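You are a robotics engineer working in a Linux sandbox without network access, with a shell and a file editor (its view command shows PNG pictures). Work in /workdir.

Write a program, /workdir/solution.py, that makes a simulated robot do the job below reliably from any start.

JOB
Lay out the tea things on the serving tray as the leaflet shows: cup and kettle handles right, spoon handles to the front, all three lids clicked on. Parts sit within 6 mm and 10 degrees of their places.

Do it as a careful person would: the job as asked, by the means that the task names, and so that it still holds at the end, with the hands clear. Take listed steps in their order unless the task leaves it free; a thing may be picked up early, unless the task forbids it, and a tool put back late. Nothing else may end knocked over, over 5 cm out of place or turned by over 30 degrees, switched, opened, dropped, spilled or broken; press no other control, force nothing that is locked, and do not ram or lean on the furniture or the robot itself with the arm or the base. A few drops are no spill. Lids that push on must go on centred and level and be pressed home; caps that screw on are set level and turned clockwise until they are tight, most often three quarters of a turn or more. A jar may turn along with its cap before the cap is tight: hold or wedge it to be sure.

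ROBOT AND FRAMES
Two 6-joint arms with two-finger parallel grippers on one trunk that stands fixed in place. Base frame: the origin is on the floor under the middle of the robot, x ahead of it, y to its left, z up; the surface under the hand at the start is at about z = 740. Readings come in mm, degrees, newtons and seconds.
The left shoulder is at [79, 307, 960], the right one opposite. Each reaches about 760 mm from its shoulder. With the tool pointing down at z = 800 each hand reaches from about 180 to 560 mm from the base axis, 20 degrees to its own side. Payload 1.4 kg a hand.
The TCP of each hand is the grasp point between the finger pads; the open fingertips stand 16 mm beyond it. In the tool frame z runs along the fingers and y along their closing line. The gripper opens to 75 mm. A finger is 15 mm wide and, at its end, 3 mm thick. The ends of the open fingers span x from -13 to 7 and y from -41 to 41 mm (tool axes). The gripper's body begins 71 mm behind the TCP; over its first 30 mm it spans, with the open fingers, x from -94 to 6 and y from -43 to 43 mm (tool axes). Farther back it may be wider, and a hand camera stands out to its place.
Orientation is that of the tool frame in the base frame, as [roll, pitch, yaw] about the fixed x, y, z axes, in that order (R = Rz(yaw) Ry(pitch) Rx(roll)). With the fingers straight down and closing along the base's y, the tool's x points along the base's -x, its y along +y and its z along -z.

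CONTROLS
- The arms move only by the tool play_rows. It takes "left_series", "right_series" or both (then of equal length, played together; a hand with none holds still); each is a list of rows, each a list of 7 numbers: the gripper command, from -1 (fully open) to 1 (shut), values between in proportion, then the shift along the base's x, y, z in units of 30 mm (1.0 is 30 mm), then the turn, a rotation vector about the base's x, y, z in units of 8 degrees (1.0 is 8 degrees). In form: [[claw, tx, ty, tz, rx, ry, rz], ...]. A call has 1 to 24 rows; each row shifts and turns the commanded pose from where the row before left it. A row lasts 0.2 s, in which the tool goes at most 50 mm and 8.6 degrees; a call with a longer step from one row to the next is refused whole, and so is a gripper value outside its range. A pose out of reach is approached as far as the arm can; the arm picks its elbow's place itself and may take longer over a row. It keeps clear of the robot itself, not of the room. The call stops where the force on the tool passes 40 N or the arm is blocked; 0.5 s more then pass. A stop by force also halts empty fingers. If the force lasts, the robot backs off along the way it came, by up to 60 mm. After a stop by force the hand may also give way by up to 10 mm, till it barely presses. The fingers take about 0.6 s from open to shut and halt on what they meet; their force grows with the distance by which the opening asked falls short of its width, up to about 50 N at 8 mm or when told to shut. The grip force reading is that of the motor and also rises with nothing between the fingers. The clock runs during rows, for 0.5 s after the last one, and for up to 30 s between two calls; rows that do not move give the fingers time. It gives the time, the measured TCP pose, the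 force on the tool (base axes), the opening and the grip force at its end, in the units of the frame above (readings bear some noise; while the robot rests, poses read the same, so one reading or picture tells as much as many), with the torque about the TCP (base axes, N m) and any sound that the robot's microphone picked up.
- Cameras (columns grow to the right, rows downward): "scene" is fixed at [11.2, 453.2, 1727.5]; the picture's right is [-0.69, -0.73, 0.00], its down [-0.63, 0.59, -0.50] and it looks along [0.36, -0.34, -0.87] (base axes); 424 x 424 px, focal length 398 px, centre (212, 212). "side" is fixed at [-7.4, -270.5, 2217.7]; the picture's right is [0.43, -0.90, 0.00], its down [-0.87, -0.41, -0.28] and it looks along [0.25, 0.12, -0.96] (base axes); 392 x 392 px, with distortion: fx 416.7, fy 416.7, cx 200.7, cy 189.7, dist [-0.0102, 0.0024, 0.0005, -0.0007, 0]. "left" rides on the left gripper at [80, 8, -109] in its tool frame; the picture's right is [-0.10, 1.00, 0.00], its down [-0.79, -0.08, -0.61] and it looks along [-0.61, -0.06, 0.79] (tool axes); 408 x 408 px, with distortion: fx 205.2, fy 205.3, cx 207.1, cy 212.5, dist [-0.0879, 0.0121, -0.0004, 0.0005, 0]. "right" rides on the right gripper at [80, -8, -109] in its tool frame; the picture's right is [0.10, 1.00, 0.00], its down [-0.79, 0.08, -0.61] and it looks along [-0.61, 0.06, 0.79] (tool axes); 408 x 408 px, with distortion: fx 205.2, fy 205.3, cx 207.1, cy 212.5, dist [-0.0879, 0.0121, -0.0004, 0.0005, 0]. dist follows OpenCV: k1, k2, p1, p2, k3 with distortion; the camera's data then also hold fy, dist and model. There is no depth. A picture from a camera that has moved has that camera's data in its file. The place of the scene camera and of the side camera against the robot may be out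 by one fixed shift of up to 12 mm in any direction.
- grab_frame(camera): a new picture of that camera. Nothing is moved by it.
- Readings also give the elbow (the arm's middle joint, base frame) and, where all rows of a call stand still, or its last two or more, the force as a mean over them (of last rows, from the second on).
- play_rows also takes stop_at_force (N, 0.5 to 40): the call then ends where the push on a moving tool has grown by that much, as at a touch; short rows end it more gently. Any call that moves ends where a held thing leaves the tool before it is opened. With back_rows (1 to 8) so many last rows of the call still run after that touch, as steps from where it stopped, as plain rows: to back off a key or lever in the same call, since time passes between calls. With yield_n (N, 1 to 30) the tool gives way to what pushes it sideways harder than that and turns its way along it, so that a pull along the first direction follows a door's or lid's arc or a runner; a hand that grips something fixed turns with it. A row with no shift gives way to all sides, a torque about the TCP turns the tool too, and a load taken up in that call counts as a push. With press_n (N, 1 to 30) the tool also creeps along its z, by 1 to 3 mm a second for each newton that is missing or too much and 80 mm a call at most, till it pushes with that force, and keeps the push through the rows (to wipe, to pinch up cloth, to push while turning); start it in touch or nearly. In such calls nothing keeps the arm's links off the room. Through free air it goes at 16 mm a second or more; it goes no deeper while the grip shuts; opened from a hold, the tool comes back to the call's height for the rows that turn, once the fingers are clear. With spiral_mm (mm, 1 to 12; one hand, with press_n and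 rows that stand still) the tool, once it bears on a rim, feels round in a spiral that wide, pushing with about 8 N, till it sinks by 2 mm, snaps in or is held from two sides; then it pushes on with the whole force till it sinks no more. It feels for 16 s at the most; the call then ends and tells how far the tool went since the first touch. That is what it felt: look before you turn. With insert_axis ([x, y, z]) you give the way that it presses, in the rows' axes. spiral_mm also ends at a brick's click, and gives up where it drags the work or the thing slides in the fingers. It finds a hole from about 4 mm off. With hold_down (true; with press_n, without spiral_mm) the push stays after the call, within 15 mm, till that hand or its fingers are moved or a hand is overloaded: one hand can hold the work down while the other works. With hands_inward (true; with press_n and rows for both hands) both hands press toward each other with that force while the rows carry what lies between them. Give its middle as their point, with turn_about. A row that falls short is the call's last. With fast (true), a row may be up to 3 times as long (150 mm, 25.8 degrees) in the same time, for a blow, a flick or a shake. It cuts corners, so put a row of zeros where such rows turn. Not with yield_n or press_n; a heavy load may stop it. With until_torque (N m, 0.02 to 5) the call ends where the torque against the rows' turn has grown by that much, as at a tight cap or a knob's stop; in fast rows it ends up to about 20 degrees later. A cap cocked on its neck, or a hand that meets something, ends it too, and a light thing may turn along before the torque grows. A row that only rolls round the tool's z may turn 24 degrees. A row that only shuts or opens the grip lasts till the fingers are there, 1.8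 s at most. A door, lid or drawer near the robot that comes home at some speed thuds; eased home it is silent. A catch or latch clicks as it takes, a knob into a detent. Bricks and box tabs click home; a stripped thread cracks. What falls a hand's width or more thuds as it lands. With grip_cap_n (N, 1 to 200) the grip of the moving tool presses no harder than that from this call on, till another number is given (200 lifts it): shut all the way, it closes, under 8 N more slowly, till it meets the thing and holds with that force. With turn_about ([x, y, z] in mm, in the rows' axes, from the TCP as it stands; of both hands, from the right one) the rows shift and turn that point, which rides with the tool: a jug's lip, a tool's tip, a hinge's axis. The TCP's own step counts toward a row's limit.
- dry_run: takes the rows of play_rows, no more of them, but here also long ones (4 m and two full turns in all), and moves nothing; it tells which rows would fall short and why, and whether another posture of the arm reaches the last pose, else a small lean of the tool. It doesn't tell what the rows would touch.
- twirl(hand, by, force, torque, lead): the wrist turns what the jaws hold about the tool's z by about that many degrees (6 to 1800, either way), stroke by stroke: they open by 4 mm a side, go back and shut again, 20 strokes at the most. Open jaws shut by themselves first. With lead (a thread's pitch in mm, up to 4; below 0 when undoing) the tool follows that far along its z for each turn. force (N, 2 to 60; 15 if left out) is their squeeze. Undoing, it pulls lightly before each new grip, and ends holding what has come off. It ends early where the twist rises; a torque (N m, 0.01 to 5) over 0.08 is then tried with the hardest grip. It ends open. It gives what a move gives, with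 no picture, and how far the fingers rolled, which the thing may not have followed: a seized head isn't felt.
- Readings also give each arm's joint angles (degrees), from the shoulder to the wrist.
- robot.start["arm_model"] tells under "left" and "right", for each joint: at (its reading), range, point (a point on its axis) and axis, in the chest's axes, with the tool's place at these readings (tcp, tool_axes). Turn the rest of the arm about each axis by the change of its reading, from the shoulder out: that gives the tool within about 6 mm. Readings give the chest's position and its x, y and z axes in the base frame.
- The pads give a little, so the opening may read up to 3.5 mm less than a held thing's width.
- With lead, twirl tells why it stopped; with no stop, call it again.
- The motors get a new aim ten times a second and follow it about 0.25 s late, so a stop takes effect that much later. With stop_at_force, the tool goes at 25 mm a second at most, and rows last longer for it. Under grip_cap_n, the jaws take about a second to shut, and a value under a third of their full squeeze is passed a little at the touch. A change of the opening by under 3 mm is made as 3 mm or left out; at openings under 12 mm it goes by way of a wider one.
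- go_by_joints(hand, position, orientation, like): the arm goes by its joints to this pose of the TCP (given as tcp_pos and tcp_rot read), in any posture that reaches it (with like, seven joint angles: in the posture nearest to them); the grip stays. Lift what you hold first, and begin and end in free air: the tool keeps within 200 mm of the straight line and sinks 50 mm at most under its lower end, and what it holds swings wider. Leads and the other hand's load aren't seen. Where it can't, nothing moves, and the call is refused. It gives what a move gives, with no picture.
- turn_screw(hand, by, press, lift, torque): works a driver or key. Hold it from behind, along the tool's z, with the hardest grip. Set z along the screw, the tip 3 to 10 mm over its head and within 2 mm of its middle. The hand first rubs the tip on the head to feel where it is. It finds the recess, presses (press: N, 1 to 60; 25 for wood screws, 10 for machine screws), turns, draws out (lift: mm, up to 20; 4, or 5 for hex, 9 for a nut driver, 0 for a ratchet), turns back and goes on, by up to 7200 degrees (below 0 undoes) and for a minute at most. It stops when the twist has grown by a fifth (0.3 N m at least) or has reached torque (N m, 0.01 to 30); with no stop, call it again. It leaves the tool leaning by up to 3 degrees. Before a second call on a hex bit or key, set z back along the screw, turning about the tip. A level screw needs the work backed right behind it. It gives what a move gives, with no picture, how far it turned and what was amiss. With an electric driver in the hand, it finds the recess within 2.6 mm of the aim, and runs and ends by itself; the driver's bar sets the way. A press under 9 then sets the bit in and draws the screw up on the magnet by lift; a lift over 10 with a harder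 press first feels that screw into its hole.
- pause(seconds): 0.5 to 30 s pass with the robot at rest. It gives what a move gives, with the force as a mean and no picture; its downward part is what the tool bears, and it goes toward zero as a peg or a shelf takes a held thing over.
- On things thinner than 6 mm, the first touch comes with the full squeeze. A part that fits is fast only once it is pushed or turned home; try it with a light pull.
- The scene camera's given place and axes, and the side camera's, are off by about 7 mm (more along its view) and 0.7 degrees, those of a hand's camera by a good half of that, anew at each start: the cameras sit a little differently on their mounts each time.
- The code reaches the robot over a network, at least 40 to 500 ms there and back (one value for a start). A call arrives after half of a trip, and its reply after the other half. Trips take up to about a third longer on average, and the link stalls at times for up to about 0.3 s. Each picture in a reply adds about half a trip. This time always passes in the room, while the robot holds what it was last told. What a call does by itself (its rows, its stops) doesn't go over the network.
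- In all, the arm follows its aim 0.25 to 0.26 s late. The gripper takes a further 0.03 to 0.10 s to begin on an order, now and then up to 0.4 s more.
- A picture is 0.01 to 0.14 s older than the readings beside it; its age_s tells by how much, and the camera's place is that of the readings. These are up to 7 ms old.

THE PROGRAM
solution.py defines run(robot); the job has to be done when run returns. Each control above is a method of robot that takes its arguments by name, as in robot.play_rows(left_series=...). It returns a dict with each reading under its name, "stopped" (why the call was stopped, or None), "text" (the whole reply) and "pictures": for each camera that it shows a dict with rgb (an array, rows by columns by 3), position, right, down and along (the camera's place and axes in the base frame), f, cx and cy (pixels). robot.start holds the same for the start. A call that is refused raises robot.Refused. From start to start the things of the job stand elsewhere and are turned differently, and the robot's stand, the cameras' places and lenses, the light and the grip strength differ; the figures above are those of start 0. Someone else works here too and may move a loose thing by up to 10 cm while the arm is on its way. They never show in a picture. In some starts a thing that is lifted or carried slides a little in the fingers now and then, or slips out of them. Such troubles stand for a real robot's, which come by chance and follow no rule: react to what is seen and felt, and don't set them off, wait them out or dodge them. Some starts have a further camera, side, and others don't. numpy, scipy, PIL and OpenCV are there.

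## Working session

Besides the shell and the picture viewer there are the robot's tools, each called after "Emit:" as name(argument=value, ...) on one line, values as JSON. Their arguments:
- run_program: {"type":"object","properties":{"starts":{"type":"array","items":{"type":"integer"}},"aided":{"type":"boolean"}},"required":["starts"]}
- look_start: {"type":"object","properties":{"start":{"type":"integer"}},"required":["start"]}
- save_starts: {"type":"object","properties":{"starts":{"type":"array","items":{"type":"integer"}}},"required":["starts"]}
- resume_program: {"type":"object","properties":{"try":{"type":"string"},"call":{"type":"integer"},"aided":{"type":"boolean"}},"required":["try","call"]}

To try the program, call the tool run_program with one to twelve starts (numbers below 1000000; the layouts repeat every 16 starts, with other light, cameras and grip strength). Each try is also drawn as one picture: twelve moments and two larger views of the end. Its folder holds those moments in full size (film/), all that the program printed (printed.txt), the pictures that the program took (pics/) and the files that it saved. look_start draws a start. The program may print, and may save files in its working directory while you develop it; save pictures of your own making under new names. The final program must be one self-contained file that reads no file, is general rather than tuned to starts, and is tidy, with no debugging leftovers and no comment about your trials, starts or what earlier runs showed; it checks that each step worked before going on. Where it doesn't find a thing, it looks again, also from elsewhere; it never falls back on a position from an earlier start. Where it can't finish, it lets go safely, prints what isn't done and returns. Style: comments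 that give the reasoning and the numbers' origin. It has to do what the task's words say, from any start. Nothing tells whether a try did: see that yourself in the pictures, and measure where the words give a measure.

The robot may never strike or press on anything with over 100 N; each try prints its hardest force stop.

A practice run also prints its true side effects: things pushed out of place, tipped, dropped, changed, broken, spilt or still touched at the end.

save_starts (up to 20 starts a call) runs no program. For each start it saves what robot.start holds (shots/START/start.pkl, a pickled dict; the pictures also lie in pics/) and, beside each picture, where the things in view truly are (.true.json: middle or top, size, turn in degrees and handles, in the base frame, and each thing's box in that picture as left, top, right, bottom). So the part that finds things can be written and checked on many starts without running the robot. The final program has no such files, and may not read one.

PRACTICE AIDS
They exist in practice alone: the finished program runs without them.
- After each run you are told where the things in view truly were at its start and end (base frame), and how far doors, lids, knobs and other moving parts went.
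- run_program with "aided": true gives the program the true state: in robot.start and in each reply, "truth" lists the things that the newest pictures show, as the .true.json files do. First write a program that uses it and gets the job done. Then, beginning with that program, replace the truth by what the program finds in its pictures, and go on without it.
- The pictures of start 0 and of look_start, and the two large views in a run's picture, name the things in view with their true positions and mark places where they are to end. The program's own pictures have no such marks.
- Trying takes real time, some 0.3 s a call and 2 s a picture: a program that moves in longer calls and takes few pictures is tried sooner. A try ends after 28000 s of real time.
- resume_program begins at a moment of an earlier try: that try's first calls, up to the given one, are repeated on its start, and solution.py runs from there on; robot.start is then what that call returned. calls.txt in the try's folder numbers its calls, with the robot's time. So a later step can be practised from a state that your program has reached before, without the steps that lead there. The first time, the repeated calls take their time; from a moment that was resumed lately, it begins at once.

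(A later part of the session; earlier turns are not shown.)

```bash
cd /workdir && cat src/p3_tray.py src/p4_mesh.py src/p5_parts.py
```

```text
# ----------------------------------------------------------------------------------------------
# The tray. Its frame has x to the right and y to the back, as in the leaflet's plan, and z = 0 on
# the table. The raised gold outlines, measured in close-ups, serve as a calibration target.
# ----------------------------------------------------------------------------------------------

TABLE = 740.0
TRAY_FLOOR, RIB_MIDDLE, RIB_TOP = 6.0, 10.8, 11.5
RINGS = {"stand": (-158.3, 86.2, 46.4), "kettle": (130.9, 71.2, 64.8),
         "left saucer": (-147.5, -77.0, 37.5), "right saucer": (18.4, -77.0, 37.5),
         "coaster": (162.0, -98.7, 38.3)}                                 # x, y, radius
FRAMES = {"tea": (-64.8, 86.3, 30.2, 44.3), "sugar": (13.2, 86.3, 30.2, 44.3),
          "left spoon": (-64.8, -77.4, 15.7, 64.3), "right spoon": (100.4, -77.4, 15.7, 64.3),
          "sweet": (162.2, -26.5, 25.4, 13.3)}                            # x, y, half sizes


def rib_distance(xy):
    """Signed distance to the nearest outline's middle line, positive outside."""
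    rings, frames = np.array(list(RINGS.values())), np.array(list(FRAMES.values()))
    xy = xy[..., None, :2]
    d = np.concatenate([norm(xy - rings[:, :2]) - rings[:, 2],
                        (abs(xy - frames[:, :2]) - frames[:, 2:]).max(-1)], -1)
    return np.take_along_axis(d, abs(d).argmin(-1)[..., None], -1)[..., 0]


def grid(half_x, half_y, step, z=0.0):
    x, y = np.meshgrid(np.arange(-half_x, half_x + 1e-6, step),
                       np.arange(-half_y, half_y + 1e-6, step))
    return np.stack([x, y, np.full_like(x, z)], -1)


def gold_points(view, tray, margin):
    """Points on thin gold lines, as they would lie in the plane of the outlines (tray frame)."""
    step = 1.25
    plane = grid(220 + margin, 155 + margin, step, RIB_MIDDLE)
    world = apply(tray, plane.reshape(-1, 3)).reshape(plane.shape)
    rgb = sample(cv2.GaussianBlur(view.rgb, (0, 0), 0.6), view.project(world), np.nan)
    seen = cv2.erode(np.isfinite(rgb[..., 0]).astype(np.uint8), np.ones((7, 7))) > 0
    seen &= unit(view.eye - world)[..., 2] > 0.4
    rgb = np.nan_to_num(rgb)
    light = cv2.GaussianBlur(np.log(rgb[..., 0] + rgb[..., 1] + 20), (0, 0), 0.8)
    thin = light - cv2.morphologyEx(light, cv2.MORPH_OPEN, np.ones((11, 11), np.uint8))
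    yellow = ((rgb[..., 0] + rgb[..., 1]) / 2 - rgb[..., 2]) / (rgb.mean(-1) + 10)
    gold = cv2.GaussianBlur(thin * np.clip(4 * cv2.blur(yellow, (3, 3)), 0, 1), (0, 0), 1.3)
    # A ridge's crest is where the slope across it vanishes.
    gy, gx = np.gradient(gold)
    (gxy, gxx), gyy = np.gradient(gx), np.gradient(gy, axis=0)
    bend = (gxx + gyy) / 2 - np.hypot((gxx - gyy) / 2, gxy)
    angle = np.arctan2(2 * gxy, gxx - gyy) / 2 + np.pi / 2
    across = np.stack([np.cos(angle), np.sin(angle)], -1)
    offset = across * (-(gx * across[..., 0] + gy * across[..., 1])
                       / np.minimum(bend, -1e-9))[..., None]
    crest = seen & (gold > 0.07) & (bend < -0.005) & (abs(offset).max(-1) < 0.55)
    points = plane[crest]
    points[:, :2] += step * offset[crest]
    return points[::2]


def match_outlines(points, reach, swing):
    """The shift and turn of the tray, out of a coarse search, that puts its outlines on points."""
    step, best = 4.0, (-1.0, None)
    pattern = np.exp(-(rib_distance(grid(220, 156, step)) / 6) ** 2).astype(np.float32)
    pattern -= pattern.mean()
    half = np.array([220, 156]) + step * round(reach / step)
    for yaw in np.arange(-swing, swing + 1, 3.0):
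        x, y = apply(turn(2, -yaw), points)[:, :2].T
        counts = np.histogram2d(y, x, [np.arange(-h - step / 2, h + step, step)
                                       for h in half[::-1]])[0]
        _, score, _, at = cv2.minMaxLoc(cv2.matchTemplate(
            np.minimum(counts, 2).astype(np.float32), pattern, cv2.TM_CCORR))
        if score > best[0]:
            best = score, turn(2, yaw) @ shift(*(step * np.array(at) - half + (220, 156)))
    return best[1]


def camera_from_tray(view, tray, reach=40, swing=6):
    """The camera's pose in the tray's frame as the outlines show it, with its covariance.

    None where too little of them is found."""
    points = gold_points(view, tray, reach)
    if len(points) < 100:
        return None
    found = tray @ match_outlines(points, reach, swing)
    camera = inv(found) @ view.pose
    rays = apply(inv(view.pose) @ tray, points) @ camera[:3, :3].T

    def misses(x):
        eye, ray = camera[:3, 3] + x[:3], rays @ nudge(x)[:3, :3].T
        hit = ray * ((RIB_MIDDLE - eye[2]) / ray[:, 2:])
        return rib_distance(eye + hit) * view.focal[0] / norm(hit)

    x = np.zeros(6)
    for scale in (5.0, 2.5, 1.2, 0.5):
        x, info = robust_fit(misses, x, scale, (15, 15, 15, 4, 4, 4), 5)
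    good = abs(misses(x)) < 1.0
    if good.sum() < 100 or good.mean() < 0.5:
        return None
    camera[:3, :3] = nudge(x)[:3, :3] @ camera[:3, :3]
    camera[:3, 3] += x[:3]
    # Neighbouring points share their errors, and the joints have some play of their own.
    return camera, 6 * np.linalg.inv(info) + np.diag(np.square([0.3, 0.3, 0.3, 0.05, 0.05, 0.05]))


def calibrate(sightings, tray):
    """Fit the arms' errors and the tray's pose to sightings: (arm, state, camera, covariance)."""
    arms = list(dict.fromkeys(s[0] for s in sightings))
    size = len(ERROR_SPREAD)
    batches = [[np.array(column) for column in zip(*(s[1] for s in sightings if s[0] is arm))]
               for arm in arms]
    ordered = [s for arm in arms for s in sightings if s[0] is arm]
    seen = np.array([s[2] for s in ordered])
    weights = np.array([np.linalg.cholesky(np.linalg.inv(s[3])).T for s in ordered])

    def misses(x):
        model = inv(tray @ stood(x[0], x[1], 0, x[2])) @ np.concatenate([
            arm.true_from(batch, e) @ arm.mount(e)
            for arm, batch, e in zip(arms, batches, x[3:].reshape(-1, size))])
        turns = Rotation.from_matrix(seen[:, :3, :3] @ model[:, :3, :3].transpose(0, 2, 1))
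        off = np.c_[seen[:, :3, 3] - model[:, :3, 3], turns.as_rotvec(degrees=True)]
        return np.einsum("nij,nj->ni", weights, off).ravel()

    x = np.concatenate([np.zeros(3)] + [arm.errors for arm in arms])
    spread = np.concatenate([(200, 200, 30)] + [ERROR_SPREAD] * len(arms))
    for scale in (30.0, 2.0):
        x, _ = robust_fit(lambda x: misses(x) * 2, x, scale, spread, 3)
    for arm, e in zip(arms, x[3:].reshape(-1, size)):
        arm.errors = e
    return tray @ stood(x[0], x[1], 0, x[2]), np.median(abs(misses(x)))


# ----------------------------------------------------------------------------------------------
# Shapes: coloured quads, lofted between rings of points
# ----------------------------------------------------------------------------------------------


def loft(rings, colours):
    """Quads between successive closed rings, their colours, and the edges with their two quads."""
    rings = np.asarray(rings, float)
    after = np.roll(rings, -1, 1)
    quads = np.stack([rings[:-1], after[:-1], after[1:], rings[1:]], 2)
    index = np.arange(quads[..., 0, 0].size).reshape(quads.shape[:2])
    ends = np.r_[np.stack([rings[1:-1], after[1:-1]], 2), np.stack([rings[:-1], rings[1:]], 2)]
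    sides = np.r_[np.stack([index[:-1], index[1:]], 2), np.stack([np.roll(index, 1, 1), index], 2)]
    colours = np.broadcast_to(np.asarray(colours, float), (len(index), 3))
    return (quads.reshape(-1, 4, 3), np.repeat(colours, index.shape[1], 0), ends.reshape(-1, 2, 3),
            sides.reshape(-1, 2))


def profiled(ring, profile, place):
    """Loft ring(size) along a profile of (size, z) corners, from the foot out, up and in.

    A colour in the profile holds from there on."""
    corners, colours = [], []
    for item in profile:
        if len(item) == 3:
            colour = item
        else:
            corners.append(np.c_[ring(item[0]), np.full(len(ring(0)), item[1])])
            colours.append(colour)
    caps = [np.broadcast_to(c.mean(0), c.shape) for c in (corners[0], corners[-1])]
    return loft(apply(place, [caps[0], *corners, caps[1]]), colours + [colour])


def circle(sides):
    """A polygon whose mean radius is one."""
    a = np.linspace(0, 2 * np.pi, sides, endpoint=False)
    return np.c_[np.cos(a), np.sin(a)] * (1 + (np.pi / sides) ** 2 / 3)


def lathe(*profile, place=np.eye(4), sides=28):
    return profiled(lambda r: r * circle(sides), profile, place)


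def slab(half_x, half_y, corner, *profile, place=np.eye(4)):
    """A rounded rectangle, lofted along a profile of (outset, z)."""
    arc = np.radians((0, 30, 60, 90) if corner else (45,))
    signs = np.repeat([(1, 1), (-1, 1), (-1, -1), (1, -1)], len(arc), 0)
    a = np.concatenate([arc + k * np.pi / 2 for k in range(4)])
    out = np.c_[np.cos(a), np.sin(a)] if corner else signs
    return profiled(lambda d: signs * (half_x - corner, half_y - corner) + out * (corner + d),
                    profile, place)


def box(colour, x, y, z):
    return slab((x[1] - x[0]) / 2, (y[1] - y[0]) / 2, 0, colour, (0, z[0]), (0, z[1]),
                place=shift(np.mean(x), np.mean(y)))


def tube(colour, radius, *path):
    """A round bar along (x, z) corners in the plane y = 0."""
    path = np.insert(np.asarray(path, float), 1, 0, 1)
    side = np.cross((0, 1, 0), unit(np.gradient(path, axis=0)))
    a = np.linspace(0, 2 * np.pi, 10, endpoint=False)[:, None]
    rings = path[:, None] + radius * (np.cos(a) * side[:, None] + np.sin(a) * (0, 1, 0))
    return loft([rings[0] * 0 + path[0], *rings, rings[0] * 0 + path[-1]], colour)


class Shape:
    def __init__(self, *pieces, step=3.5):
        quads, colours, ends, sides = zip(*pieces)
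        firsts = np.cumsum([0] + [len(q) for q in quads])
        sides = np.concatenate([s + first for s, first in zip(sides, firsts)])
        self.quads, ends = np.concatenate(quads), np.concatenate(ends)
        q = self.quads
        self.normals = unit(np.cross(q[:, 2] - q[:, 0], q[:, 3] - q[:, 1]))
        # The room is lit from above: in the pictures an upright face is about 0.7 times as bright.
        self.colours = np.concatenate(colours) * (0.7 + 0.3 * self.normals[:, 2:])
        self.low, self.high = q.min((0, 1)), q.max((0, 1))
        self.middle, self.radius = (self.low + self.high) / 2, norm(self.high - self.low) / 2
        # Points along the edges; those at a crease or a change of colour show from any side.
        along = np.r_[0, np.cumsum(norm(ends[:, 1] - ends[:, 0]))]
        at = np.interp(np.arange(step / 2, along[-1], step), along, np.arange(len(along)))
        self.edge, self.share = at.astype(int), at[:, None] % 1
        start, end = ends[self.edge, 0], ends[self.edge, 1]
        self.ends = ends
        self.points, self.tangents = start + self.share * (end - start), unit(end - start)
        self.sides = sides[self.edge]
        one, two = self.sides.T
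        plain = np.concatenate(colours)
        self.marked = ((self.normals[one] * self.normals[two]).sum(1) < 0.6) | (
            norm(plain[one] - plain[two]) > 10)

    def surface(self, step):
        """Points all over the surface, about step apart."""
        points = []
        for a, b, c, d in self.quads:
            u = np.linspace(0, 1, int(max(norm(b - a), norm(c - d)) / step) + 2)[:, None, None]
            v = np.linspace(0, 1, int(max(norm(d - a), norm(c - b)) / step) + 2)[:, None]
            points.append(((a + u * (b - a)) * (1 - v) + (d + u * (c - d)) * v).reshape(-1, 3))
        points = np.concatenate(points)
        return points[np.unique(np.round(points / step), axis=0, return_index=True)[1]]


def cast(eye, rays, bodies):
    """Distance to, and colour of, what the unit rays from eye meet first among (shape, pose)s."""
    depth, colour = np.full(len(rays), np.inf), np.zeros((len(rays), 3))
    for shape, pose in bodies:
        back = inv(pose)
        local, at = rays @ back[:3, :3].T, apply(back, eye)
        middle = shape.middle - at
        near = np.flatnonzero(middle @ middle - np.maximum(local @ middle, 0) ** 2
                              < shape.radius ** 2)
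        if not len(near):
            continue
        height = ((shape.quads[:, 0] - at) * shape.normals).sum(1)
        front = np.flatnonzero(height < 0)
        if not len(front):
            continue
        corners, local = shape.quads[front] - at, local[near].astype(np.float32)
        walls = np.cross(np.roll(corners, -1, 1), corners).astype(np.float32)
        inside = local @ walls[:, 0].T >= -1e-3
        for k in (1, 2, 3):
            inside &= local @ walls[:, k].T >= -1e-3
        ray, quad = np.nonzero(inside)
        quad = front[quad]
        far = height[quad] / np.minimum((local[ray] * shape.normals[quad]).sum(1), -1e-6)
        order = np.argsort(-far)
        order = order[far[order] < depth[near[ray[order]]]]
        depth[near[ray[order]]], colour[near[ray[order]]] = far[order], shape.colours[quad[order]]
    return depth, colour


# ----------------------------------------------------------------------------------------------
# The things. Sizes and colours were measured in close-ups. Each frame has its origin under the
# thing's middle (under the axis of a cup or kettle), with x toward a handle.
# ----------------------------------------------------------------------------------------------

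WHITE, GLAZE, GREY, STEEL, BLACK = (200,) * 3, (230,) * 3, (120,) * 3, (140,) * 3, (45,) * 3
PINK, GREEN, YELLOW = (205, 150, 170), (55, 120, 70), (195, 180, 45)
BLUE, PURPLE, CORK = (70, 100, 170), (160, 110, 200), (175, 130, 80)
BROWN, GOLD = (105, 68, 60), (165, 135, 75)


def rib(ring):
    return loft([np.c_[ring(d), np.full(len(ring(d)), z)] for d, z in
                 ((2.4, 5), (2.4, 7), (1.4, RIB_TOP), (-1.4, RIB_TOP), (-2.4, 7), (-2.4, 5))], GOLD)


def tray_shape():
    corners = np.array([(1, 1), (-1, 1), (-1, -1), (1, -1)])
    return Shape(slab(220, 154, 19, BROWN, (-4, 0), (0, 16), (-1, 18), (-4, 18), (-10, TRAY_FLOOR)),
                 *[rib(lambda d: circle(28) * (r + d) + (x, y)) for x, y, r in RINGS.values()],
                 *[rib(lambda d: corners * (a + d, b + d) + (x, y)) for x, y, a, b in FRAMES.values()],
                 step=7)


def leaflet_shape():
    """An A3 sheet that leans back by 30 degrees, with its eight pictures of the tray."""
    sheet, print_ = turn(0, 60), np.array([(44, 17), (-38, 28), (-48, -17), (34, -29)])
    middles = [(x, 191) for x in (-147, -47, 53, 153)] + [(-147, 61), (-47, 61), (53, 76)]
    return Shape(slab(210, 148.5, 0, GLAZE, (0, -2), (0, 0), place=sheet @ shift(0, 148.5)),
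                 *[profiled(lambda d: print_ + m, ((140, 115, 105), (0, 0), (0, 0.3)), sheet)
                   for m in middles],
                 slab(43.5, 30.5, 0, BROWN, (0, 0), (0, 0.3), place=sheet @ shift(148.5, 71.5)),
                 box(WHITE, (-210, 210), (150, 300), (0, 250)), step=9)


def tub_shape(label):
    return Shape(slab(25.8, 40, 8, PINK, (-0.8, 0), (0, 40), (-2.8, 40), (170, 115, 135), (-3.4, 2.5)),
                 *[box(label, (x - 0.3, x + 0.3), (-24.6, 24.6), (12.3, 25.8)) for x in (-25.5, 25.5)],
                 *[box(label, (-14.8, 14.8), (y - 0.3, y + 0.3), (12.3, 25.8)) for y in (-39.7, 39.7)])


def pack_shape(colour):
    return Shape(box(colour, (-19.7, 19.7), (-32, 32), (0, 33)),
                 box(GLAZE, (-7.1, 7.1), (-32.3, 32.3), (0, 33.3)))


def lid_shape(label):
    return Shape(box(PINK, (-29.5, 29.5), (-43.2, 43.2), (0, 11)),
                 box(label, (-14.7, 14.7), (-25.5, 25.5), (10.8, 11.2)))


def stand_shape():
    oval = shift(z=26) @ turn(0, 90) @ np.diag([36, 30, 1, 1])
    return Shape(lathe(BLACK, (42, 0), (42, 6.6)),
                 *[lathe(BLACK, (1, y - 1), (1, y + 1), place=oval, sides=20) for y in (-15, 15)])


def kettle_shape():
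    return Shape(lathe(BLACK, (58, 0), (59, 7), STEEL, (60, 12), (58, 36), (40.8, 122), BLACK,
                       (40.8, 132), WHITE, (37.2, 132), (35, 35, 35), (54, 36), (54, 8)),
                 tube(BLACK, 8.8, (45, 117), (74, 119), (97, 101), (102, 76), (97, 49), (78, 35), (64, 35)),
                 loft([[(-40, 0, 115)] * 3, [(-40, 12, 122), (-40, -12, 122), (-46, 0, 98)],
                       [(-66, 0, 124)] * 3], STEEL), step=4.5)


def cup_shape():
    return Shape(lathe(GLAZE, (24.5, 0), (27.5, 3), (29.8, 51), BLUE, (29.9, 55.6), GLAZE,
                       (30, 62.3), (27.6, 62.3), WHITE, (26, 10), (90, 90, 90)),
                 tube(GLAZE, 3.7, (28, 52), (40, 54), (47, 49), (51.5, 39), (46, 27), (38, 21), (26, 20)))


def glass_shape():
    """All that shows of the glass for sure is its dark rim."""
    return Shape(loft([np.c_[circle(28) * r, np.full(28, z)] for r, z in
                       ((27.4, 91), (30, 91), (30, 92), (27.4, 92), (27.4, 91), (30, 91))], BLACK))


def sweet_shape():
    corners = np.array([(0, 1, 1), (0, -1, 1), (0, -1, -1), (0, 1, -1)])
    wing = [corners * (0, y, z) + (x, 0, 7) for x, y, z in
            ((10, 0, 0), (10, 4, 2), (20.3, 8.5, 1), (20.3, 0, 0))]
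    return Shape(slab(11.2, 8.1, 4, PURPLE, (-3, 0), (0, 3), (0, 11.5), (-3, 14.5)),
                 *[loft(apply(turn(2, a), wing), PURPLE) for a in (0, 180)], step=2.5)


def spoon_shape():
    return Shape(slab(6, 31.7, 0, BLACK, (-1, 0), (0, 2), (0, 9.3), (-1.5, 11), place=shift(0, -26.8)),
                 box(STEEL, (-2.5, 2.5), (5, 25), (4, 6)),
                 lathe(STEEL, (0.6, 0), (1, 5), (0.6, 7), sides=16,
                       place=shift(0, 41.7) @ np.diag([12, 17, 1, 1])))


# -- ways to take hold

TILTS = (-35, -20, 0, 15, 28, 38, 46, 52, 57)     # positive with the camera below


def pinches(width, spots, headings, tilts=TILTS, skews=(), spare=22):
    """Grasps with the fingers upright on two sides: (open pose, shut pose, width, opening, cost).

    A spot is (x, y, height of the fingertips, cost). A skew grasp comes down turned away from the
    thing's sides, and turns the thing into line as it shuts."""
    grasps = []
    for (x, y, low, cost), heading, tilt in itertools.product(spots, headings, tilts):
        T = tool(heading, tilt)
        pad, tips = apply(T, (-3, 0, 8)), apply(T, [(7, 0, 16), (-13, 0, 16)])
        T[:3, 3] = x - pad[0], y - pad[1], low - tips[:, 2].min()
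        cost += (tilt / (38 if tilt > 0 else 25)) ** 2
        grasps.append((T, T, width, min(width + spare, OPEN), cost))
        for skew in skews if tilt > 25 else ():
            for sign in (-1, 1):
                grasps.append((stood(x, y, 0, sign * skew) @ shift(-x, -y) @ T, T, width,
                               min(width + spare + skew, OPEN), cost + 2 + skew / 8))
    return grasps


def rim_pinches():
    """The saucer is wider than the jaws: one finger slides under its rim, the other lies on it."""
    grasps = []
    for tilt, roll in itertools.product((62, 56, 50), (90, -90)):
        T = tool(0, tilt, roll)
        up = T[:3, 1] * np.sign(T[2, 1])
        T[:3, 3] = (-45.5, 0, 1.2) + up * (3 + 18 / 2) - 16 * T[:3, 2] + 3 * T[:3, 0]
        grasps.append((T, T, 3.5, 18, (62 - tilt) / 5))
    return grasps


class Kind:
    """period: the turn after which it is the same again (0 if round); level: the height of its
    clearest outline; foot: the radius that it stands within; weight and squeeze in N."""

    def __init__(self, name, shape, period, level, foot=0, weight=0, squeeze=0, grasps=(), count=1):
        self.name, self.shape, self.period, self.level = name, shape, period, level
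        self.foot, self.weight, self.squeeze, self.count = foot, weight, squeeze, count
        self.turns = turn(2, np.arange(0, 360, period or 15))
        self.skin = shape.surface(1.8).astype(np.float32)
        if grasps:
            opens, shuts, self.widths, self.openings, self.costs = map(np.array, zip(*grasps))
            self.opens, self.shuts = self.turns @ opens[:, None], self.turns @ shuts[:, None]
            self.skew = abs(opens - shuts).max((1, 2)) > 0
            self.bulk = shape.surface(9)
            self.bulk = np.r_[self.bulk, self.bulk[::2] * (1, 1, 0)]


def make_kinds():
    kinds = [
        Kind("tray", tray_shape(), 360, 18),
        Kind("leaflet", leaflet_shape(), 360, 0),
        Kind("basket", Shape(slab(156.5, 116.5, 26, GREY, (-10, 0), (0, 62.5), STEEL, (-3, 62.5), GREY,
                                  (-13, 4)), step=7), 180, 62),
        Kind("stand", stand_shape(), 180, 6, 42, 1.0, 25, pinches(
            32, [(0, 0, 26, 0), (-14, 0, 30, 1.5), (-24, 0, 26, 3)], (0,), skews=(20, 35))),
        Kind("kettle", kettle_shape(), 360, 132, 60, 3.0, 50, [
            grasp for a in (-120, -90, -60, 60, 90, 120) for grasp in pinches(
                3.6, [(*(39 * circle(12)[a // 30]), 118, 0)], (a - 90, a + 90), (-15, 0, 15, 28), spare=24)]),
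        Kind("napkin pack", Shape(box(WHITE, (-50, 50), (-10.5, 10.5), (0, 66)),
                                  box(BLUE, (-12.8, 12.8), (-10.8, 10.8), (0, 66.3))),
             180, 66, 51, 0.3, 15, pinches(21, [(0, 0, 52, 0)], (0,), TILTS[:6])),
        Kind("kettle lid", Shape(lathe(BLACK, (36, 0), (39, 4), (39, 11), WHITE, (35.2, 12), BLACK,
                                       (8.5, 15), (12, 26), (11.5, 31))),
             0, 12, 37, 0.4, 40, pinches(23, [(0, 0, 16.5, 0)], (0,), spare=28)),
        Kind("coaster", Shape(lathe(CORK, (34, 0), (34, 13), (29.8, 13), (29.8, 3))),
             0, 13, 34, 0.2, 15, pinches(68, [(0, 0, 5, 0)], (0,))),
        Kind("sweet", sweet_shape(), 180, 9, 22, 0.1, 10,
             pinches(16, [(0, 0, 5, 0)], (0,), skews=(20, 35))),
        Kind("saucer", Shape(lathe(GLAZE, (33, 0), (34, 4), (58, 14), (58, 16.5), (52.8, 16.5), BLUE,
                                   (50, 15.4), GLAZE, (27.6, 7.5), (26, 5), sides=36)),
             0, 16, 34, 1.2, 45, rim_pinches(), count=2),
        Kind("spoon", spoon_shape(), 360, 9, 60, 0.2, 25, pinches(
            12, [(0, -12, 2.5, 0), (0, -30, 2.5, 1), (0, -48, 2.5, 2.5)], (-90, 90), skews=(20, 35),
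            spare=18), count=2),
        Kind("glass", glass_shape(), 0, 92, 26, 1.2, 20, pinches(60, [(0, 0, 70, 0)], (0,))),
        Kind("cup", cup_shape(), 360, 62, 26, 1.2, 25, pinches(
            60, [(0, 0, 40, 0)], (0, 20, 40, -20, -40, 180, 160, 140, 200, 220)), count=2)]
    for name, colour in (("tea", GREEN), ("sugar", YELLOW)):
        kinds += [
            Kind(name + " tub", tub_shape(colour), 180, 40, 45, 0.4, 20, pinches(
                52, [(0, 0, 21, 0), (0, -16, 24, 1.5), (0, -27, 26, 3)], (90,), skews=(15, 28))),
            Kind(name + " pack", pack_shape(colour), 180, 33, 38, 0.3, 15, pinches(
                39.5, [(0, 0, 23, 0), (0, -14, 23, 1.5), (0, -24, 23, 3)], (90,), skews=(20, 35))
                + pinches(64, [(0, 0, 23, 1), (-11, 0, 23, 3)], (0,))),
            Kind(name + " lid", lid_shape(colour), 180, 11, 52, 0.2, 40, pinches(
                59, [(0, 0, 2, 0), (0, -25, 2, 4)], (90,), skews=(12,)))]
    return {kind.name: kind for kind in kinds}


class Thing:
    def __init__(self, kind, pose):
        self.kind, self.pose = kind, pose
        self.place = None        # the place of the leaflet's plan that it has been laid in

    @property
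    def body(self):
        return self.kind.shape, self.pose

    @property
    def middle(self):
        return apply(self.pose, self.kind.shape.middle)
```

```bash
cd /workdir && cat src/p6_see.py src/p7_plan.py src/p8_job.py ex5.py
```

```text
# ----------------------------------------------------------------------------------------------
# Seeing: a shape's pose is fitted so that its edges fall on like steps of colour in the pictures
# ----------------------------------------------------------------------------------------------


def twists(frame, points):
    """How the points move for 1 mm along, and one degree about, each of the frame's axes."""
    axes = frame[:3, :3].T[:, None]
    return np.r_[np.broadcast_to(axes, (3, len(points), 3)),
                 np.radians(np.cross(axes, points - frame[:3, 3]))]


def outline(shape, pose, view, others):
    """The shape's edge points that the view shows: their indices, their places, the edges' normals
    in the picture and the step of colour to expect there."""
    facing = ((apply(inv(pose), view.eye) - shape.quads[:, 0]) * shape.normals).sum(1) > 0
    one, two = facing[shape.sides].T
    index = np.flatnonzero((one != two) | (one & shape.marked))
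    points, tangents = apply(pose, shape.points[index]), shape.tangents[index] @ pose[:3, :3].T
    uv, rays, far = view.project(points), unit(points - view.eye), norm(points - view.eye)
    across = np.cross(rays, tangents)
    keep = (view.free(uv) > 4) & (norm(across) > 0.3)
    keep[keep] = cast(view.eye, rays[keep], [(shape, pose)])[0] > far[keep] - 1
    index, points, tangents, uv, rays, far, across = (
        a[keep] for a in (index, points, tangents, uv, rays, far, across))
    across = unit(across) / view.focal[0]
    rays = unit(np.r_[rays - across, rays + across])
    own, colour = cast(view.eye, rays, [(shape, pose)])
    depth, behind = cast(view.eye, rays, others)
    behind[np.isinf(depth)] = WHITE
    # What the shape rests on may seem to cut into it by a few millimetres.
    colour = np.where((own < depth + 3)[:, None], colour, behind).reshape(2, -1, 3) @ OPPONENT
    keep = (depth.reshape(2, -1).min(0) > far - 4) & np.isfinite(own.reshape(2, -1)).any(0)
    normals = unit(view.project(points + tangents) - uv)[:, ::-1] * (1, -1)
    normals *= np.sign(((view.project(points + 200 * across) - uv) * normals).sum(1))[:, None]
    steps = (colour[1] - colour[0]) / (colour[..., :1].mean(0) + 30)
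    return index[keep], points[keep], normals[keep], steps[keep]


class Evidence:
    """What lies across each expected edge of a shape, in half pixels up to reach either way."""

    def __init__(self, shape, pose, views, others, frame, reach):
        self.offsets = np.arange(-2 * reach, 2 * reach + 1) / 2
        wide = np.arange(-2 * reach - 2, 2 * reach + 3) / 2
        rates, lines, steps, heights, self.parts = [], [], [], [], []
        for view in views:
            index, points, normals, step = outline(shape, pose, view, others)
            uv = view.project(points)
            rates.append(((view.project(points + 0.1 * twists(frame, points)) - uv)
                          * normals).sum(-1).T / 0.1)
            places = uv[:, None] + wide[:, None] * normals[:, None]
            along = normals[:, None, ::-1] * (0.9, -0.9)
            lines.append((sample(view.lab, places + along, np.nan)
                          + sample(view.lab, places - along, np.nan)) / 2)
            steps.append(step)
            heights.append(shape.points[index, 2])
            self.parts.append((view, index, uv, normals))
        self.rates, lines, steps, heights = map(np.concatenate, (rates, lines, steps, heights))
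        size = norm(steps)[:, None]
        change = np.nan_to_num(lines[:, 4:] - lines[:, :-4])
        level = np.nan_to_num((lines[:, 4:, 0] + lines[:, :-4, 0]) / 2) + 30
        # Where both sides are expected alike, shading decides which is the brighter.
        self.rise = np.where(size > 0.2, np.einsum("nsc,nc->ns", change, unit(steps)),
                             abs(change[..., 0]))
        alike = np.clip(self.rise / (norm(change) + 1e-6), 0, 1) ** 3
        strength = (self.rise / level / (0.03 + 0.17 * size)) ** 2
        self.quality = alike * strength / (1 + strength)
        # Faint edges count less, and so do those at the foot, where a shadow lies.
        self.weight = np.clip(size[:, 0] / 0.35, 0.4, 1) * np.where(heights < 2.5, 0.3, 1)
        self.peaks = np.zeros_like(self.rise, bool)
        self.peaks[:, 1:-1] = (self.rise[:, 1:-1] > self.rise[:, :-2]) & (
            self.rise[:, 1:-1] >= self.rise[:, 2:])

    def search(self, twists, blur):
        """The support that the edges give to each of the twists."""
        support = cv2.GaussianBlur((self.quality * self.peaks).astype(np.float32), (0, 0),
                                   2 * blur, sigmaY=0.01) * 5 * blur
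        support = np.minimum(support, 1) * self.weight[:, None].astype(np.float32)
        support[:, [0, -1]] = 0
        slots = np.clip(2 * (twists @ self.rates.T - self.offsets[0]) + 0.5, 0, len(self.offsets) - 1)
        return support.ravel()[slots.astype(int) + np.arange(len(support)) * len(self.offsets)].sum(1)

    def nearest(self, expected, scale):
        """The best edge near each expected offset: its offset and its quality."""
        liking = self.quality * self.peaks * np.exp(-((self.offsets - expected[:, None]) / scale) ** 2 / 2)
        rows, slot = np.arange(len(liking)), np.clip(liking.argmax(1), 1, len(self.offsets) - 2)
        before, top, after = (self.rise[rows, slot + k] for k in (-1, 0, 1))
        fine = np.clip((after - before) / np.maximum(4 * top - 2 * (before + after), 1e-6), -0.5, 0.5)
        return self.offsets[slot] + fine / 2, (self.quality * self.peaks)[rows, slot]


def fit(shape, pose, views, others, spread, frame=None, window=None):
    """The shape's pose in the views, from a guess that may be off by spread along and about the
    axes of frame (its own, if none). A window of twists is searched first.

    Gives the pose, the share of its edges that are found there, and how many are in sight."""
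    frame = pose if frame is None else frame
    held, total = inv(frame) @ pose, np.zeros(6)
    stages = [(5, 2.0), (3, 1.0)] if window is None else [(0, 0), (4, 1.5), (3, 1.0)]
    for reach, scale in stages:
        if not reach:
            nearest = min(norm(view.eye - frame[:3, 3]) / view.focal[0] for view in views)
            span = norm(window[:, :3]).max() + np.radians(norm(window[:, 3:]).max()) * shape.radius
        seen = Evidence(shape, frame @ held, views, others, frame,
                        reach or int(min(span / nearest, 30)) + 3)
        if len(seen.weight) < 12:
            return frame @ held, 0.0, 0
        x = np.zeros(6)
        if not reach:
            x = window[(seen.search(window, 1.2) * (1 - 0.01 * norm(window / spread) ** 2)).argmax()]
        for _ in range(3 if reach else 0):
            offsets, quality = seen.nearest(seen.rates @ x, scale)
            # Errors run alike along an edge, so a point counts as if it were 1.5 pixels off.
            w = seen.weight * quality / (1 + ((offsets - seen.rates @ x) / scale * 1.5) ** 2) / 1.5 ** 2
            prior = 1 / np.square(spread)
            x = np.linalg.solve((seen.rates.T * w) @ seen.rates + np.diag(prior),
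                                (seen.rates.T * w) @ offsets - prior * total)
        frame, total = frame @ nudge(x), total + x
    found = quality * np.exp(-(offsets - seen.rates @ x) ** 2 / 2 / 1.2 ** 2)
    return frame @ held, found @ seen.weight / seen.weight.sum(), seen.weight.sum()


def window(*axes):
    """All twists made of the given (limit, step) or None along and about x, y and z."""
    ranges = [np.arange(-(a[0] // a[1]), a[0] // a[1] + 1) * a[1] if a else [0.0] for a in axes]
    return np.stack(np.meshgrid(*ranges), -1).reshape(-1, 6)


# -- finding things without a guess

CELL = 2.5


def plan_edges(kind):
    """The kind's level outline from above: points, and unit steps of colour along x and y."""
    view = View(dict(rgb=np.zeros((8, 8, 3)), f=500, cx=200, cy=200), shift(z=900) @ turn(0, 180))
    view.room = np.full((400, 400), 9, np.float32)
    ground = Shape(box((160, 160, 160), (-400, 400), (-400, 400), (-2, -1)), step=900)
    _, points, normals, steps = outline(kind.shape, np.eye(4), view, [(ground, np.eye(4))])
    keep = (abs(points[:, 2] - kind.level) < 5) & (norm(steps) > 0.1)
    return points[keep, :2], normals[keep] * (1, -1), unit(steps[keep])


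def plan_gradients(views, plane):
    """The pictures' steps of colour, laid onto a level grid and averaged: an outline at just that
    height falls on the same cells in all of them."""
    total, count = np.zeros((2, *plane.shape), np.float32), np.zeros(plane.shape[:2], np.float32)
    for view in views:
        coarse = view.project(plane[::4, ::4]).astype(np.float32)
        uv = sample(coarse, np.stack(np.indices(plane.shape[:2])[::-1], -1) / 4, -99)
        lab = cv2.GaussianBlur(sample(view.lab, uv), (0, 0), 0.7)
        steps = np.array(np.gradient(lab, axis=(1, 0))) / (lab[..., :1] + 30)
        rays = view.eye - plane
        weight = (view.free(uv) > 4) * (rays[..., 2] / norm(rays) ** 2 * 300).clip(0) ** 3
        total += steps * (weight / np.sqrt(np.square(steps).sum((0, 3)) + 0.03 ** 2))[..., None]
        count += weight
    return (total / (count + 0.02)[..., None]).transpose(0, 3, 1, 2)


def guesses(kind, views, middle, half, ground, yaws, most):
    """The likeliest upright poses of a kind within a rectangle of the table."""
    margin = kind.shape.radius
    plane = grid(half[0] + margin, half[1] + margin, CELL, ground + kind.level) + (*middle, 0)
    size = [fft.next_fast_len(n, True) for n in plane.shape[:2]]
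    spectrum = fft.rfft2(plan_gradients(views, plane), size)
    points, normals, steps = plan_edges(kind)
    scores = []
    for yaw in yaws:
        R = turn(2, yaw)[:2, :2]
        column, row = np.round(-points @ R.T / CELL).astype(int).T
        pattern = np.zeros((*size, 2, 3), np.float32)
        np.add.at(pattern, (row, column), (normals @ R.T)[:, :, None] * steps[:, None])
        scores.append(fft.irfft2((spectrum * fft.rfft2(pattern.transpose(2, 3, 0, 1))).sum((0, 1)), size))
    scores = np.array(scores)[:, :plane.shape[0], :plane.shape[1]] / len(points)
    best, found = scores.max(0) * (abs(plane[..., :2] - middle) < half).all(-1), []
    while len(found) < most and best.max() > 0.1:
        at = np.unravel_index(best.argmax(), best.shape)
        found.append((best[at], stood(*plane[at][:2], ground, yaws[scores[:, at[0], at[1]].argmax()])))
        best[norm(plane - plane[at]) < 0.45 * margin] = 0
    return found


def best_views(views, point, count=3):
    """The views that show the point nearest, and clear of the fingers."""
    def merit(view):
        far = norm(point - view.eye)
        return min(view.free(view.project(point)) * far / view.focal[0], 45) / far ** 1.5
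    return [view for view in sorted(views, key=merit, reverse=True)[:count] if merit(view) > 0]


def best_turn(shape, pose, views, others, period):
    """Turn a thing whose body is round until its handle or plates fit as well."""
    twists_ = window((2, 2), (2, 2), None, None, None, (10, 5))

    def support(yaw):
        T = pose @ turn(2, yaw)
        seen = Evidence(shape, T, views, others, T, 10)
        if len(seen.weight) < 12:
            return -1e9, yaw
        gain = seen.search(twists_, 0.8)
        return gain.max() - 0.25 * seen.weight.sum(), yaw + twists_[gain.argmax(), 5]
    return pose @ turn(2, max(support(yaw) for yaw in range(0, period, 20))[1])


# ----------------------------------------------------------------------------------------------
# Room to move: everything stands on the table, so a map of heights tells what is in the way
# ----------------------------------------------------------------------------------------------

MAP_ORIGIN, MAP_CELL, MAP_SIZE = np.array([40.0, -800.0]), 2.0, (470, 820)
MARGINS = np.array([1, 3, 5, 8, 12, 17, 24], np.float32)


def hand_points():
    """Points on the shut gripper, the side that each opens to, and the clearance it needs."""
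    points, sides = [], []
    for solid, side, step in zip(hand_solids(0), (1, -1, 0, 0, 0), (7, 7, 13, 15, 12)):
        rings = np.array([solid[solid[:, 2] == z][[0, 1, 3, 2]] for z in np.unique(solid[:, 2])])
        middles = np.broadcast_to(rings.mean(1, keepdims=True), rings.shape)
        points.append(Shape(loft([middles[0], *rings, middles[1]], BLACK)).surface(step))
        points.append(solid)
        sides += [side] * (len(points[-2]) + len(solid))
    points = np.concatenate(points).astype(np.float32)
    return points, np.array(sides, np.float32), np.minimum(0.4 + 0.07 * (16 - points[:, 2]), 7)


HAND_POINTS, HAND_SIDES, HAND_NEEDS = hand_points()


class Terrain:
    def __init__(self, things, unknown=None):
        """unknown: a function that marks the cells where nothing has been looked at yet."""
        x, y = (MAP_ORIGIN + MAP_CELL * np.stack(np.indices(MAP_SIZE), -1)).transpose(2, 0, 1)
        height = np.full(MAP_SIZE, TABLE, np.float32)
        if unknown:
            # Nothing is taller than the kettle, but for the leaflet at the back.
            height[unknown(x, y)] = TABLE + 140
            height = np.maximum(height, np.minimum(TABLE + (x - 580) * 1.73, TABLE + 260)).astype(np.float32)
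        for thing in things:
            points = apply(thing.pose, thing.kind.skin)
            np.maximum.at(height, self.cells(points), points[:, 2].astype(np.float32))
            if thing.kind.name == "basket":
                # The room's wall runs along the far side of the basket.
                height[y > thing.pose[1, 3] + 150] = 1400
        # The robot's own board and its shoulders, as dry runs toward them showed.
        height[(x < 158) & (abs(y) < 442)] = 872
        height[(x < 120) & (abs(y) < 365)] = 1060
        self.top = height
        # The highest thing within each of the margins.
        self.near = np.stack([cv2.dilate(height, cv2.getStructuringElement(
            cv2.MORPH_ELLIPSE, (2 * int(r / MAP_CELL) + 1,) * 2)) for r in MARGINS], -1)

    @staticmethod
    def cells(points):
        return tuple(np.clip((points[..., k] - MAP_ORIGIN[k]) / MAP_CELL + 0.5, 0, MAP_SIZE[k] - 1)
                     .astype(np.int32) for k in (0, 1))

    def clearance(self, points):
        """About how far the points are from anything, up to the widest margin."""
        i, j = self.cells(points)
        out = np.full(i.shape, MARGINS[-1])
        close = points[..., 2] - self.near[i, j, -1] < MARGINS[-1]
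        above = points[close][:, 2:] - self.near[i[close], j[close]]
        out[close] = np.maximum(above, np.r_[-99, MARGINS[:-1]]).min(1)
        return out

    def room(self, arm, q, gaps):
        """For each posture: the least clearance beyond what is needed, and the same without the
        fingertips, which have to go close."""
        F = links(arm.hand, q)
        T = arm.true(q).astype(np.float32)
        points = apply(T, HAND_POINTS) + HAND_SIDES[:, None] * (
            T[:, :3, 1] * np.reshape(gaps, (-1, 1)).astype(np.float32) / 2)[:, None]
        slack = self.clearance(points) - HAND_NEEDS
        # The forearm and wrist, as a chain of balls of 45 mm radius.
        joints = np.stack([F[4], F[3], 0.7 * F[3] + 0.3 * F[2]], 1)[..., :3, 3]
        balls = joints[:, :, None] + [(0, 0, -45), (30, 0, -30), (-30, 0, -30), (0, 30, -30), (0, -30, -30)]
        forearm = np.where(balls[..., 0] > 200, self.clearance(balls), 99).min((1, 2)) - 7
        return (np.minimum(slack.min(1), forearm),
                np.minimum(slack[:, HAND_POINTS[:, 2] < -25].min(1), forearm))


def within_reach(q):
    """Clear of the joints' limits, with the elbow bent enough to go some millimetres farther."""
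    return (leeway(q) > 4) & (np.nan_to_num(q[..., 2], nan=-99) > Q_MIN[2] + 15)


def rate(arm, terrain, poses, gaps, entry=0.0):
    """What speaks against each pose as one to take or leave a thing in; inf if it can't be done.

    The hand comes from above, and for the last entry mm along its fingers."""
    shape = poses.shape[:-2]
    poses, gaps = poses.reshape(-1, 4, 4), np.broadcast_to(gaps, shape).ravel()
    cost = np.full(len(poses), np.inf)
    can = np.flatnonzero(leeway(inverse(arm.hand, poses)) > 0)
    q, above = arm.solve(poses[can]), arm.solve(shift(z=45) @ poses[can] @ shift(z=-entry))
    keep = within_reach(q) & (leeway(above) > 2)
    can, q = can[keep], q[keep]
    for first in range(0, len(can), 400):
        some, at = can[first:first + 400], q[first:first + 400]
        tight, wide = terrain.room(arm, at, gaps[some])
        if entry:
            tight = np.minimum(tight, terrain.room(
                arm, np.nan_to_num(arm.solve(poses[some] @ shift(z=-entry))), gaps[some])[0])
        cost[some] = np.where(tight > -0.2, 5 / (1.5 + wide.clip(0)) + 6 / leeway(at)
                              + (25 / (at[:, 2] - Q_MIN[2])) ** 2 + (at[:, 4] / 70) ** 2, np.inf)
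    return cost.reshape(shape)


def line(arm, start, end, step=20.0):
    """Joint angles that lead the tool straight from one true pose to another."""
    off = between(start, end)
    count = int(max(norm(off[:3]), 4 * norm(off[3:])) / step) + 1
    poses = np.array([nudge(off * k / count) for k in range(1, count + 1)])
    poses[:, :3, :3], poses[:, :3, 3] = poses[:, :3, :3] @ start[:3, :3], poses[:, :3, 3] + start[:3, 3]
    return arm.solve(poses)


def route(arm, terrain, goal, gap, carried=None):
    """Legs of joint angles to the true pose goal: straight up, across, and straight down.

    carried: points of a held thing, in the tool's frame."""
    start, best = arm.pose, (-np.inf, None)
    top = max(start[2, 3], goal[2, 3])
    for height, lean in sorted(itertools.product((0, 20, 45, 75, 110, 150, 200), (0, 7, 15, 26)),
                               key=lambda option: option[0] + 12 * option[1]):
        legs = []
        for end, q in ((start, arm.q), (goal, arm.solve(goal))):
            rise = line(arm, end, shift(z=top + height - end[2, 3]) @ end)
            # As far up as the joints allow.
            legs.append(np.vstack([q, rise[:np.argmin(np.r_[leeway(rise) > 1, False])]]))
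        corners = [legs[0][-1], legs[1][-1]]
        if lean:
            corners[1:1] = [np.clip(q + lean * np.array([0, -1, 0.2, 0.8, 0, 0]), Q_MIN + 2, Q_MAX - 2)
                            for q in corners]
        across = np.vstack([np.linspace(a, b, int(abs(b - a).max() / 2.5) + 2)
                            for a, b in zip(corners, corners[1:])])
        room = terrain.room(arm, across, gap)[0]
        if carried is not None:
            room = np.minimum(room, terrain.clearance(apply(arm.true(across), carried)).min(1) - 4)
        # The arm cuts corners by up to 12 mm when it is well under way.
        places = forward(arm.hand, across)[:, :3, 3]
        under_way = np.minimum(*(norm(places - places[k]) + 3 * abs(across - across[k]).max(1)
                                 for k in (0, -1)))
        slack = (room - np.minimum(0.3 * under_way, 12)).min()
        if slack > best[0]:
            best = slack, [legs[0], across, legs[1][::-1]]
        if slack >= 0:
            break
    if best[0] < -9:
        raise Blocked("no clear way")
    return best[1]


def viewpoints(arm, terrain, target, distances, gap=OPEN):
    """Reachable poses, with room around them, whose camera sees target above the fingertips."""
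    heading, tilt, roll, far = np.array(list(itertools.product(
        range(-100, 101, 20), (0, 15, 30, 45), range(-90, 91, 30), distances))).T
    poses = tool(heading, tilt, roll)
    sight = poses[:, :3, :3] @ unit(np.array([-0.28, 0, 0.96]))
    poses[:, :3, 3] = target - sight * far[:, None] - poses[:, :3, :3] @ mount_of(arm.hand)[:3, 3]
    q = arm.solve(poses)
    keep = np.flatnonzero(within_reach(q) & (leeway(q) > 8) & (sight[:, 2] < -0.55))
    if len(keep):
        keep = keep[terrain.room(arm, q[keep], gap)[0] > 15]
    return poses[keep], q[keep], -sight[keep, 2]


# ----------------------------------------------------------------------------------------------
# The job
# ----------------------------------------------------------------------------------------------


class Job:
    def __init__(self, robot):
        self.robot = robot
        self.arms = {hand: Arm(robot, hand) for hand in HANDS}
        self.kinds = make_kinds()
        # Only where to look first: the tray lies before the robot, its front toward it.
        self.tray = Thing(self.kinds["tray"], stood(335, 50, TABLE, -90))
        self.things = []
        self.surveyed = False
        self.out = None          # the arm that is away from its rest

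    def terrain(self, *without):
        def unknown(x, y):
            local = apply(inv(self.tray.pose), np.stack([x, y, x], -1))
            return (abs(local[..., :2]) > (230, 165)).any(-1) | (self.tray not in self.things)
        return Terrain([t for t in self.things if t not in without], None if self.surveyed else unknown)

    def travel(self, arm, goal, terrain, gap=OPEN, carried=None, rest=3):
        if self.out not in (arm, None):
            self.park(self.out, terrain)
        self.out = arm
        arm.sync()
        legs = route(arm, terrain, goal, max(gap, arm.gap), carried)
        if carried is None:
            arm.follow(*legs, speed=75, rest=rest, claw=1 - 2 * gap / OPEN)
        else:
            arm.follow(*legs, speed=40, rest=rest)

    def park(self, arm, terrain):
        side = np.sign(BASE[arm.hand][1])
        self.out = None
        self.travel(arm, shift(300, side * 440, 1010) @ tool(side * 30, 18), terrain, rest=0)
        self.out = None

    # -- getting to know the arms and the table

    def calibrate(self):
        """Let each camera see the tray's outlines from postures as unlike as possible."""
        sightings = []
        self.park(self.arms["left"], self.terrain())
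        for arm in self.arms.values():
            tried = []
            while sum(s[0] is arm for s in sightings) < 12 and len(tried) < 20:
                terrain, known = self.terrain(), any(s[0] is arm for s in sightings)
                aside = (70 * np.cos(2.4 * len(tried)), 40 * np.sin(2.4 * len(tried)), 0)
                poses, q, steep = viewpoints(arm, terrain, apply(self.tray.pose, aside),
                                             (200, 260, 330) if known else (330,))
                if known:
                    choice = norm((q[:, None] - tried) * (2, 2, 1.5, 1, 1.3, 0.6)).min(1).argmax()
                else:
                    choice = (steep - abs(q[:, 5]) / 500).argmax()
                tried.append(q[choice])
                self.travel(arm, poses[choice], terrain)
                view = arm.look()
                seen = camera_from_tray(view, self.tray.pose, *(
                    (30, 6) if known else (60, 9) if sightings else (160, 24)))
                if seen is None:
                    continue
                if not sightings:
                    T = view.pose @ inv(seen[0])
                    self.tray.pose = stood(*T[:2, 3], TABLE, yaw_of(T))
                    self.things.append(self.tray)
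                sightings.append((arm, view.state, *seen))
                self.tray.pose, _ = calibrate(sightings, self.tray.pose)

    def look_round(self, arm, targets, distances):
        """A picture of each target, from as steeply above as the arm can."""
        terrain, views = self.terrain(), []
        for target in targets:
            poses, q, steep = viewpoints(arm, terrain, np.array([*target, TABLE]), distances)
            if len(q):
                self.travel(arm, poses[(steep - norm(q - arm.q) / 1200).argmax()], terrain)
                views.append(arm.look())
        return views

import pickle,time
def pack_view(v,tag): return dict(tag=tag,h=v.arm.hand,rgb=v.rgb.astype(np.uint8),pose=v.pose,state=v.state,gap=v.gap,pic=dict(f=v.focal[0],fy=v.focal[1],cx=v.centre[0]+.5,cy=v.centre[1]+.5,dist=v.dist))
def run(robot):
    job=Job(robot);t=time.process_time();job.calibrate();print('cal',job.arms['left'].reply['t'],time.process_time()-t)
    x,y=job.tray.pose[:2,3];log=[]
    T={'left':[(x+230,y+40),(x+230,y+200),(x+150,y+380),(x+40,y+460),(x-30,y+380)],'right':[(x-90,y-520),(x-90,y-340),(x+60,y-330),(x+60,y-520),(x+220,y-550),(x+350,y-500),(x+370,y-320),(x+220,y-350),(x+230,y-150),(x+230,y)]}
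    for h in ('left','right'): log+=[pack_view(v,'survey') for v in job.look_round(job.arms[h],T[h],(300,350,400,460))]
    print(len(log),time.process_time()-t)
    pickle.dump(dict(log=log,errors={h:job.arms[h].errors for h in HANDS},tray=job.tray.pose,truth=robot.start.get('truth')),open('log.pkl','wb'))
```

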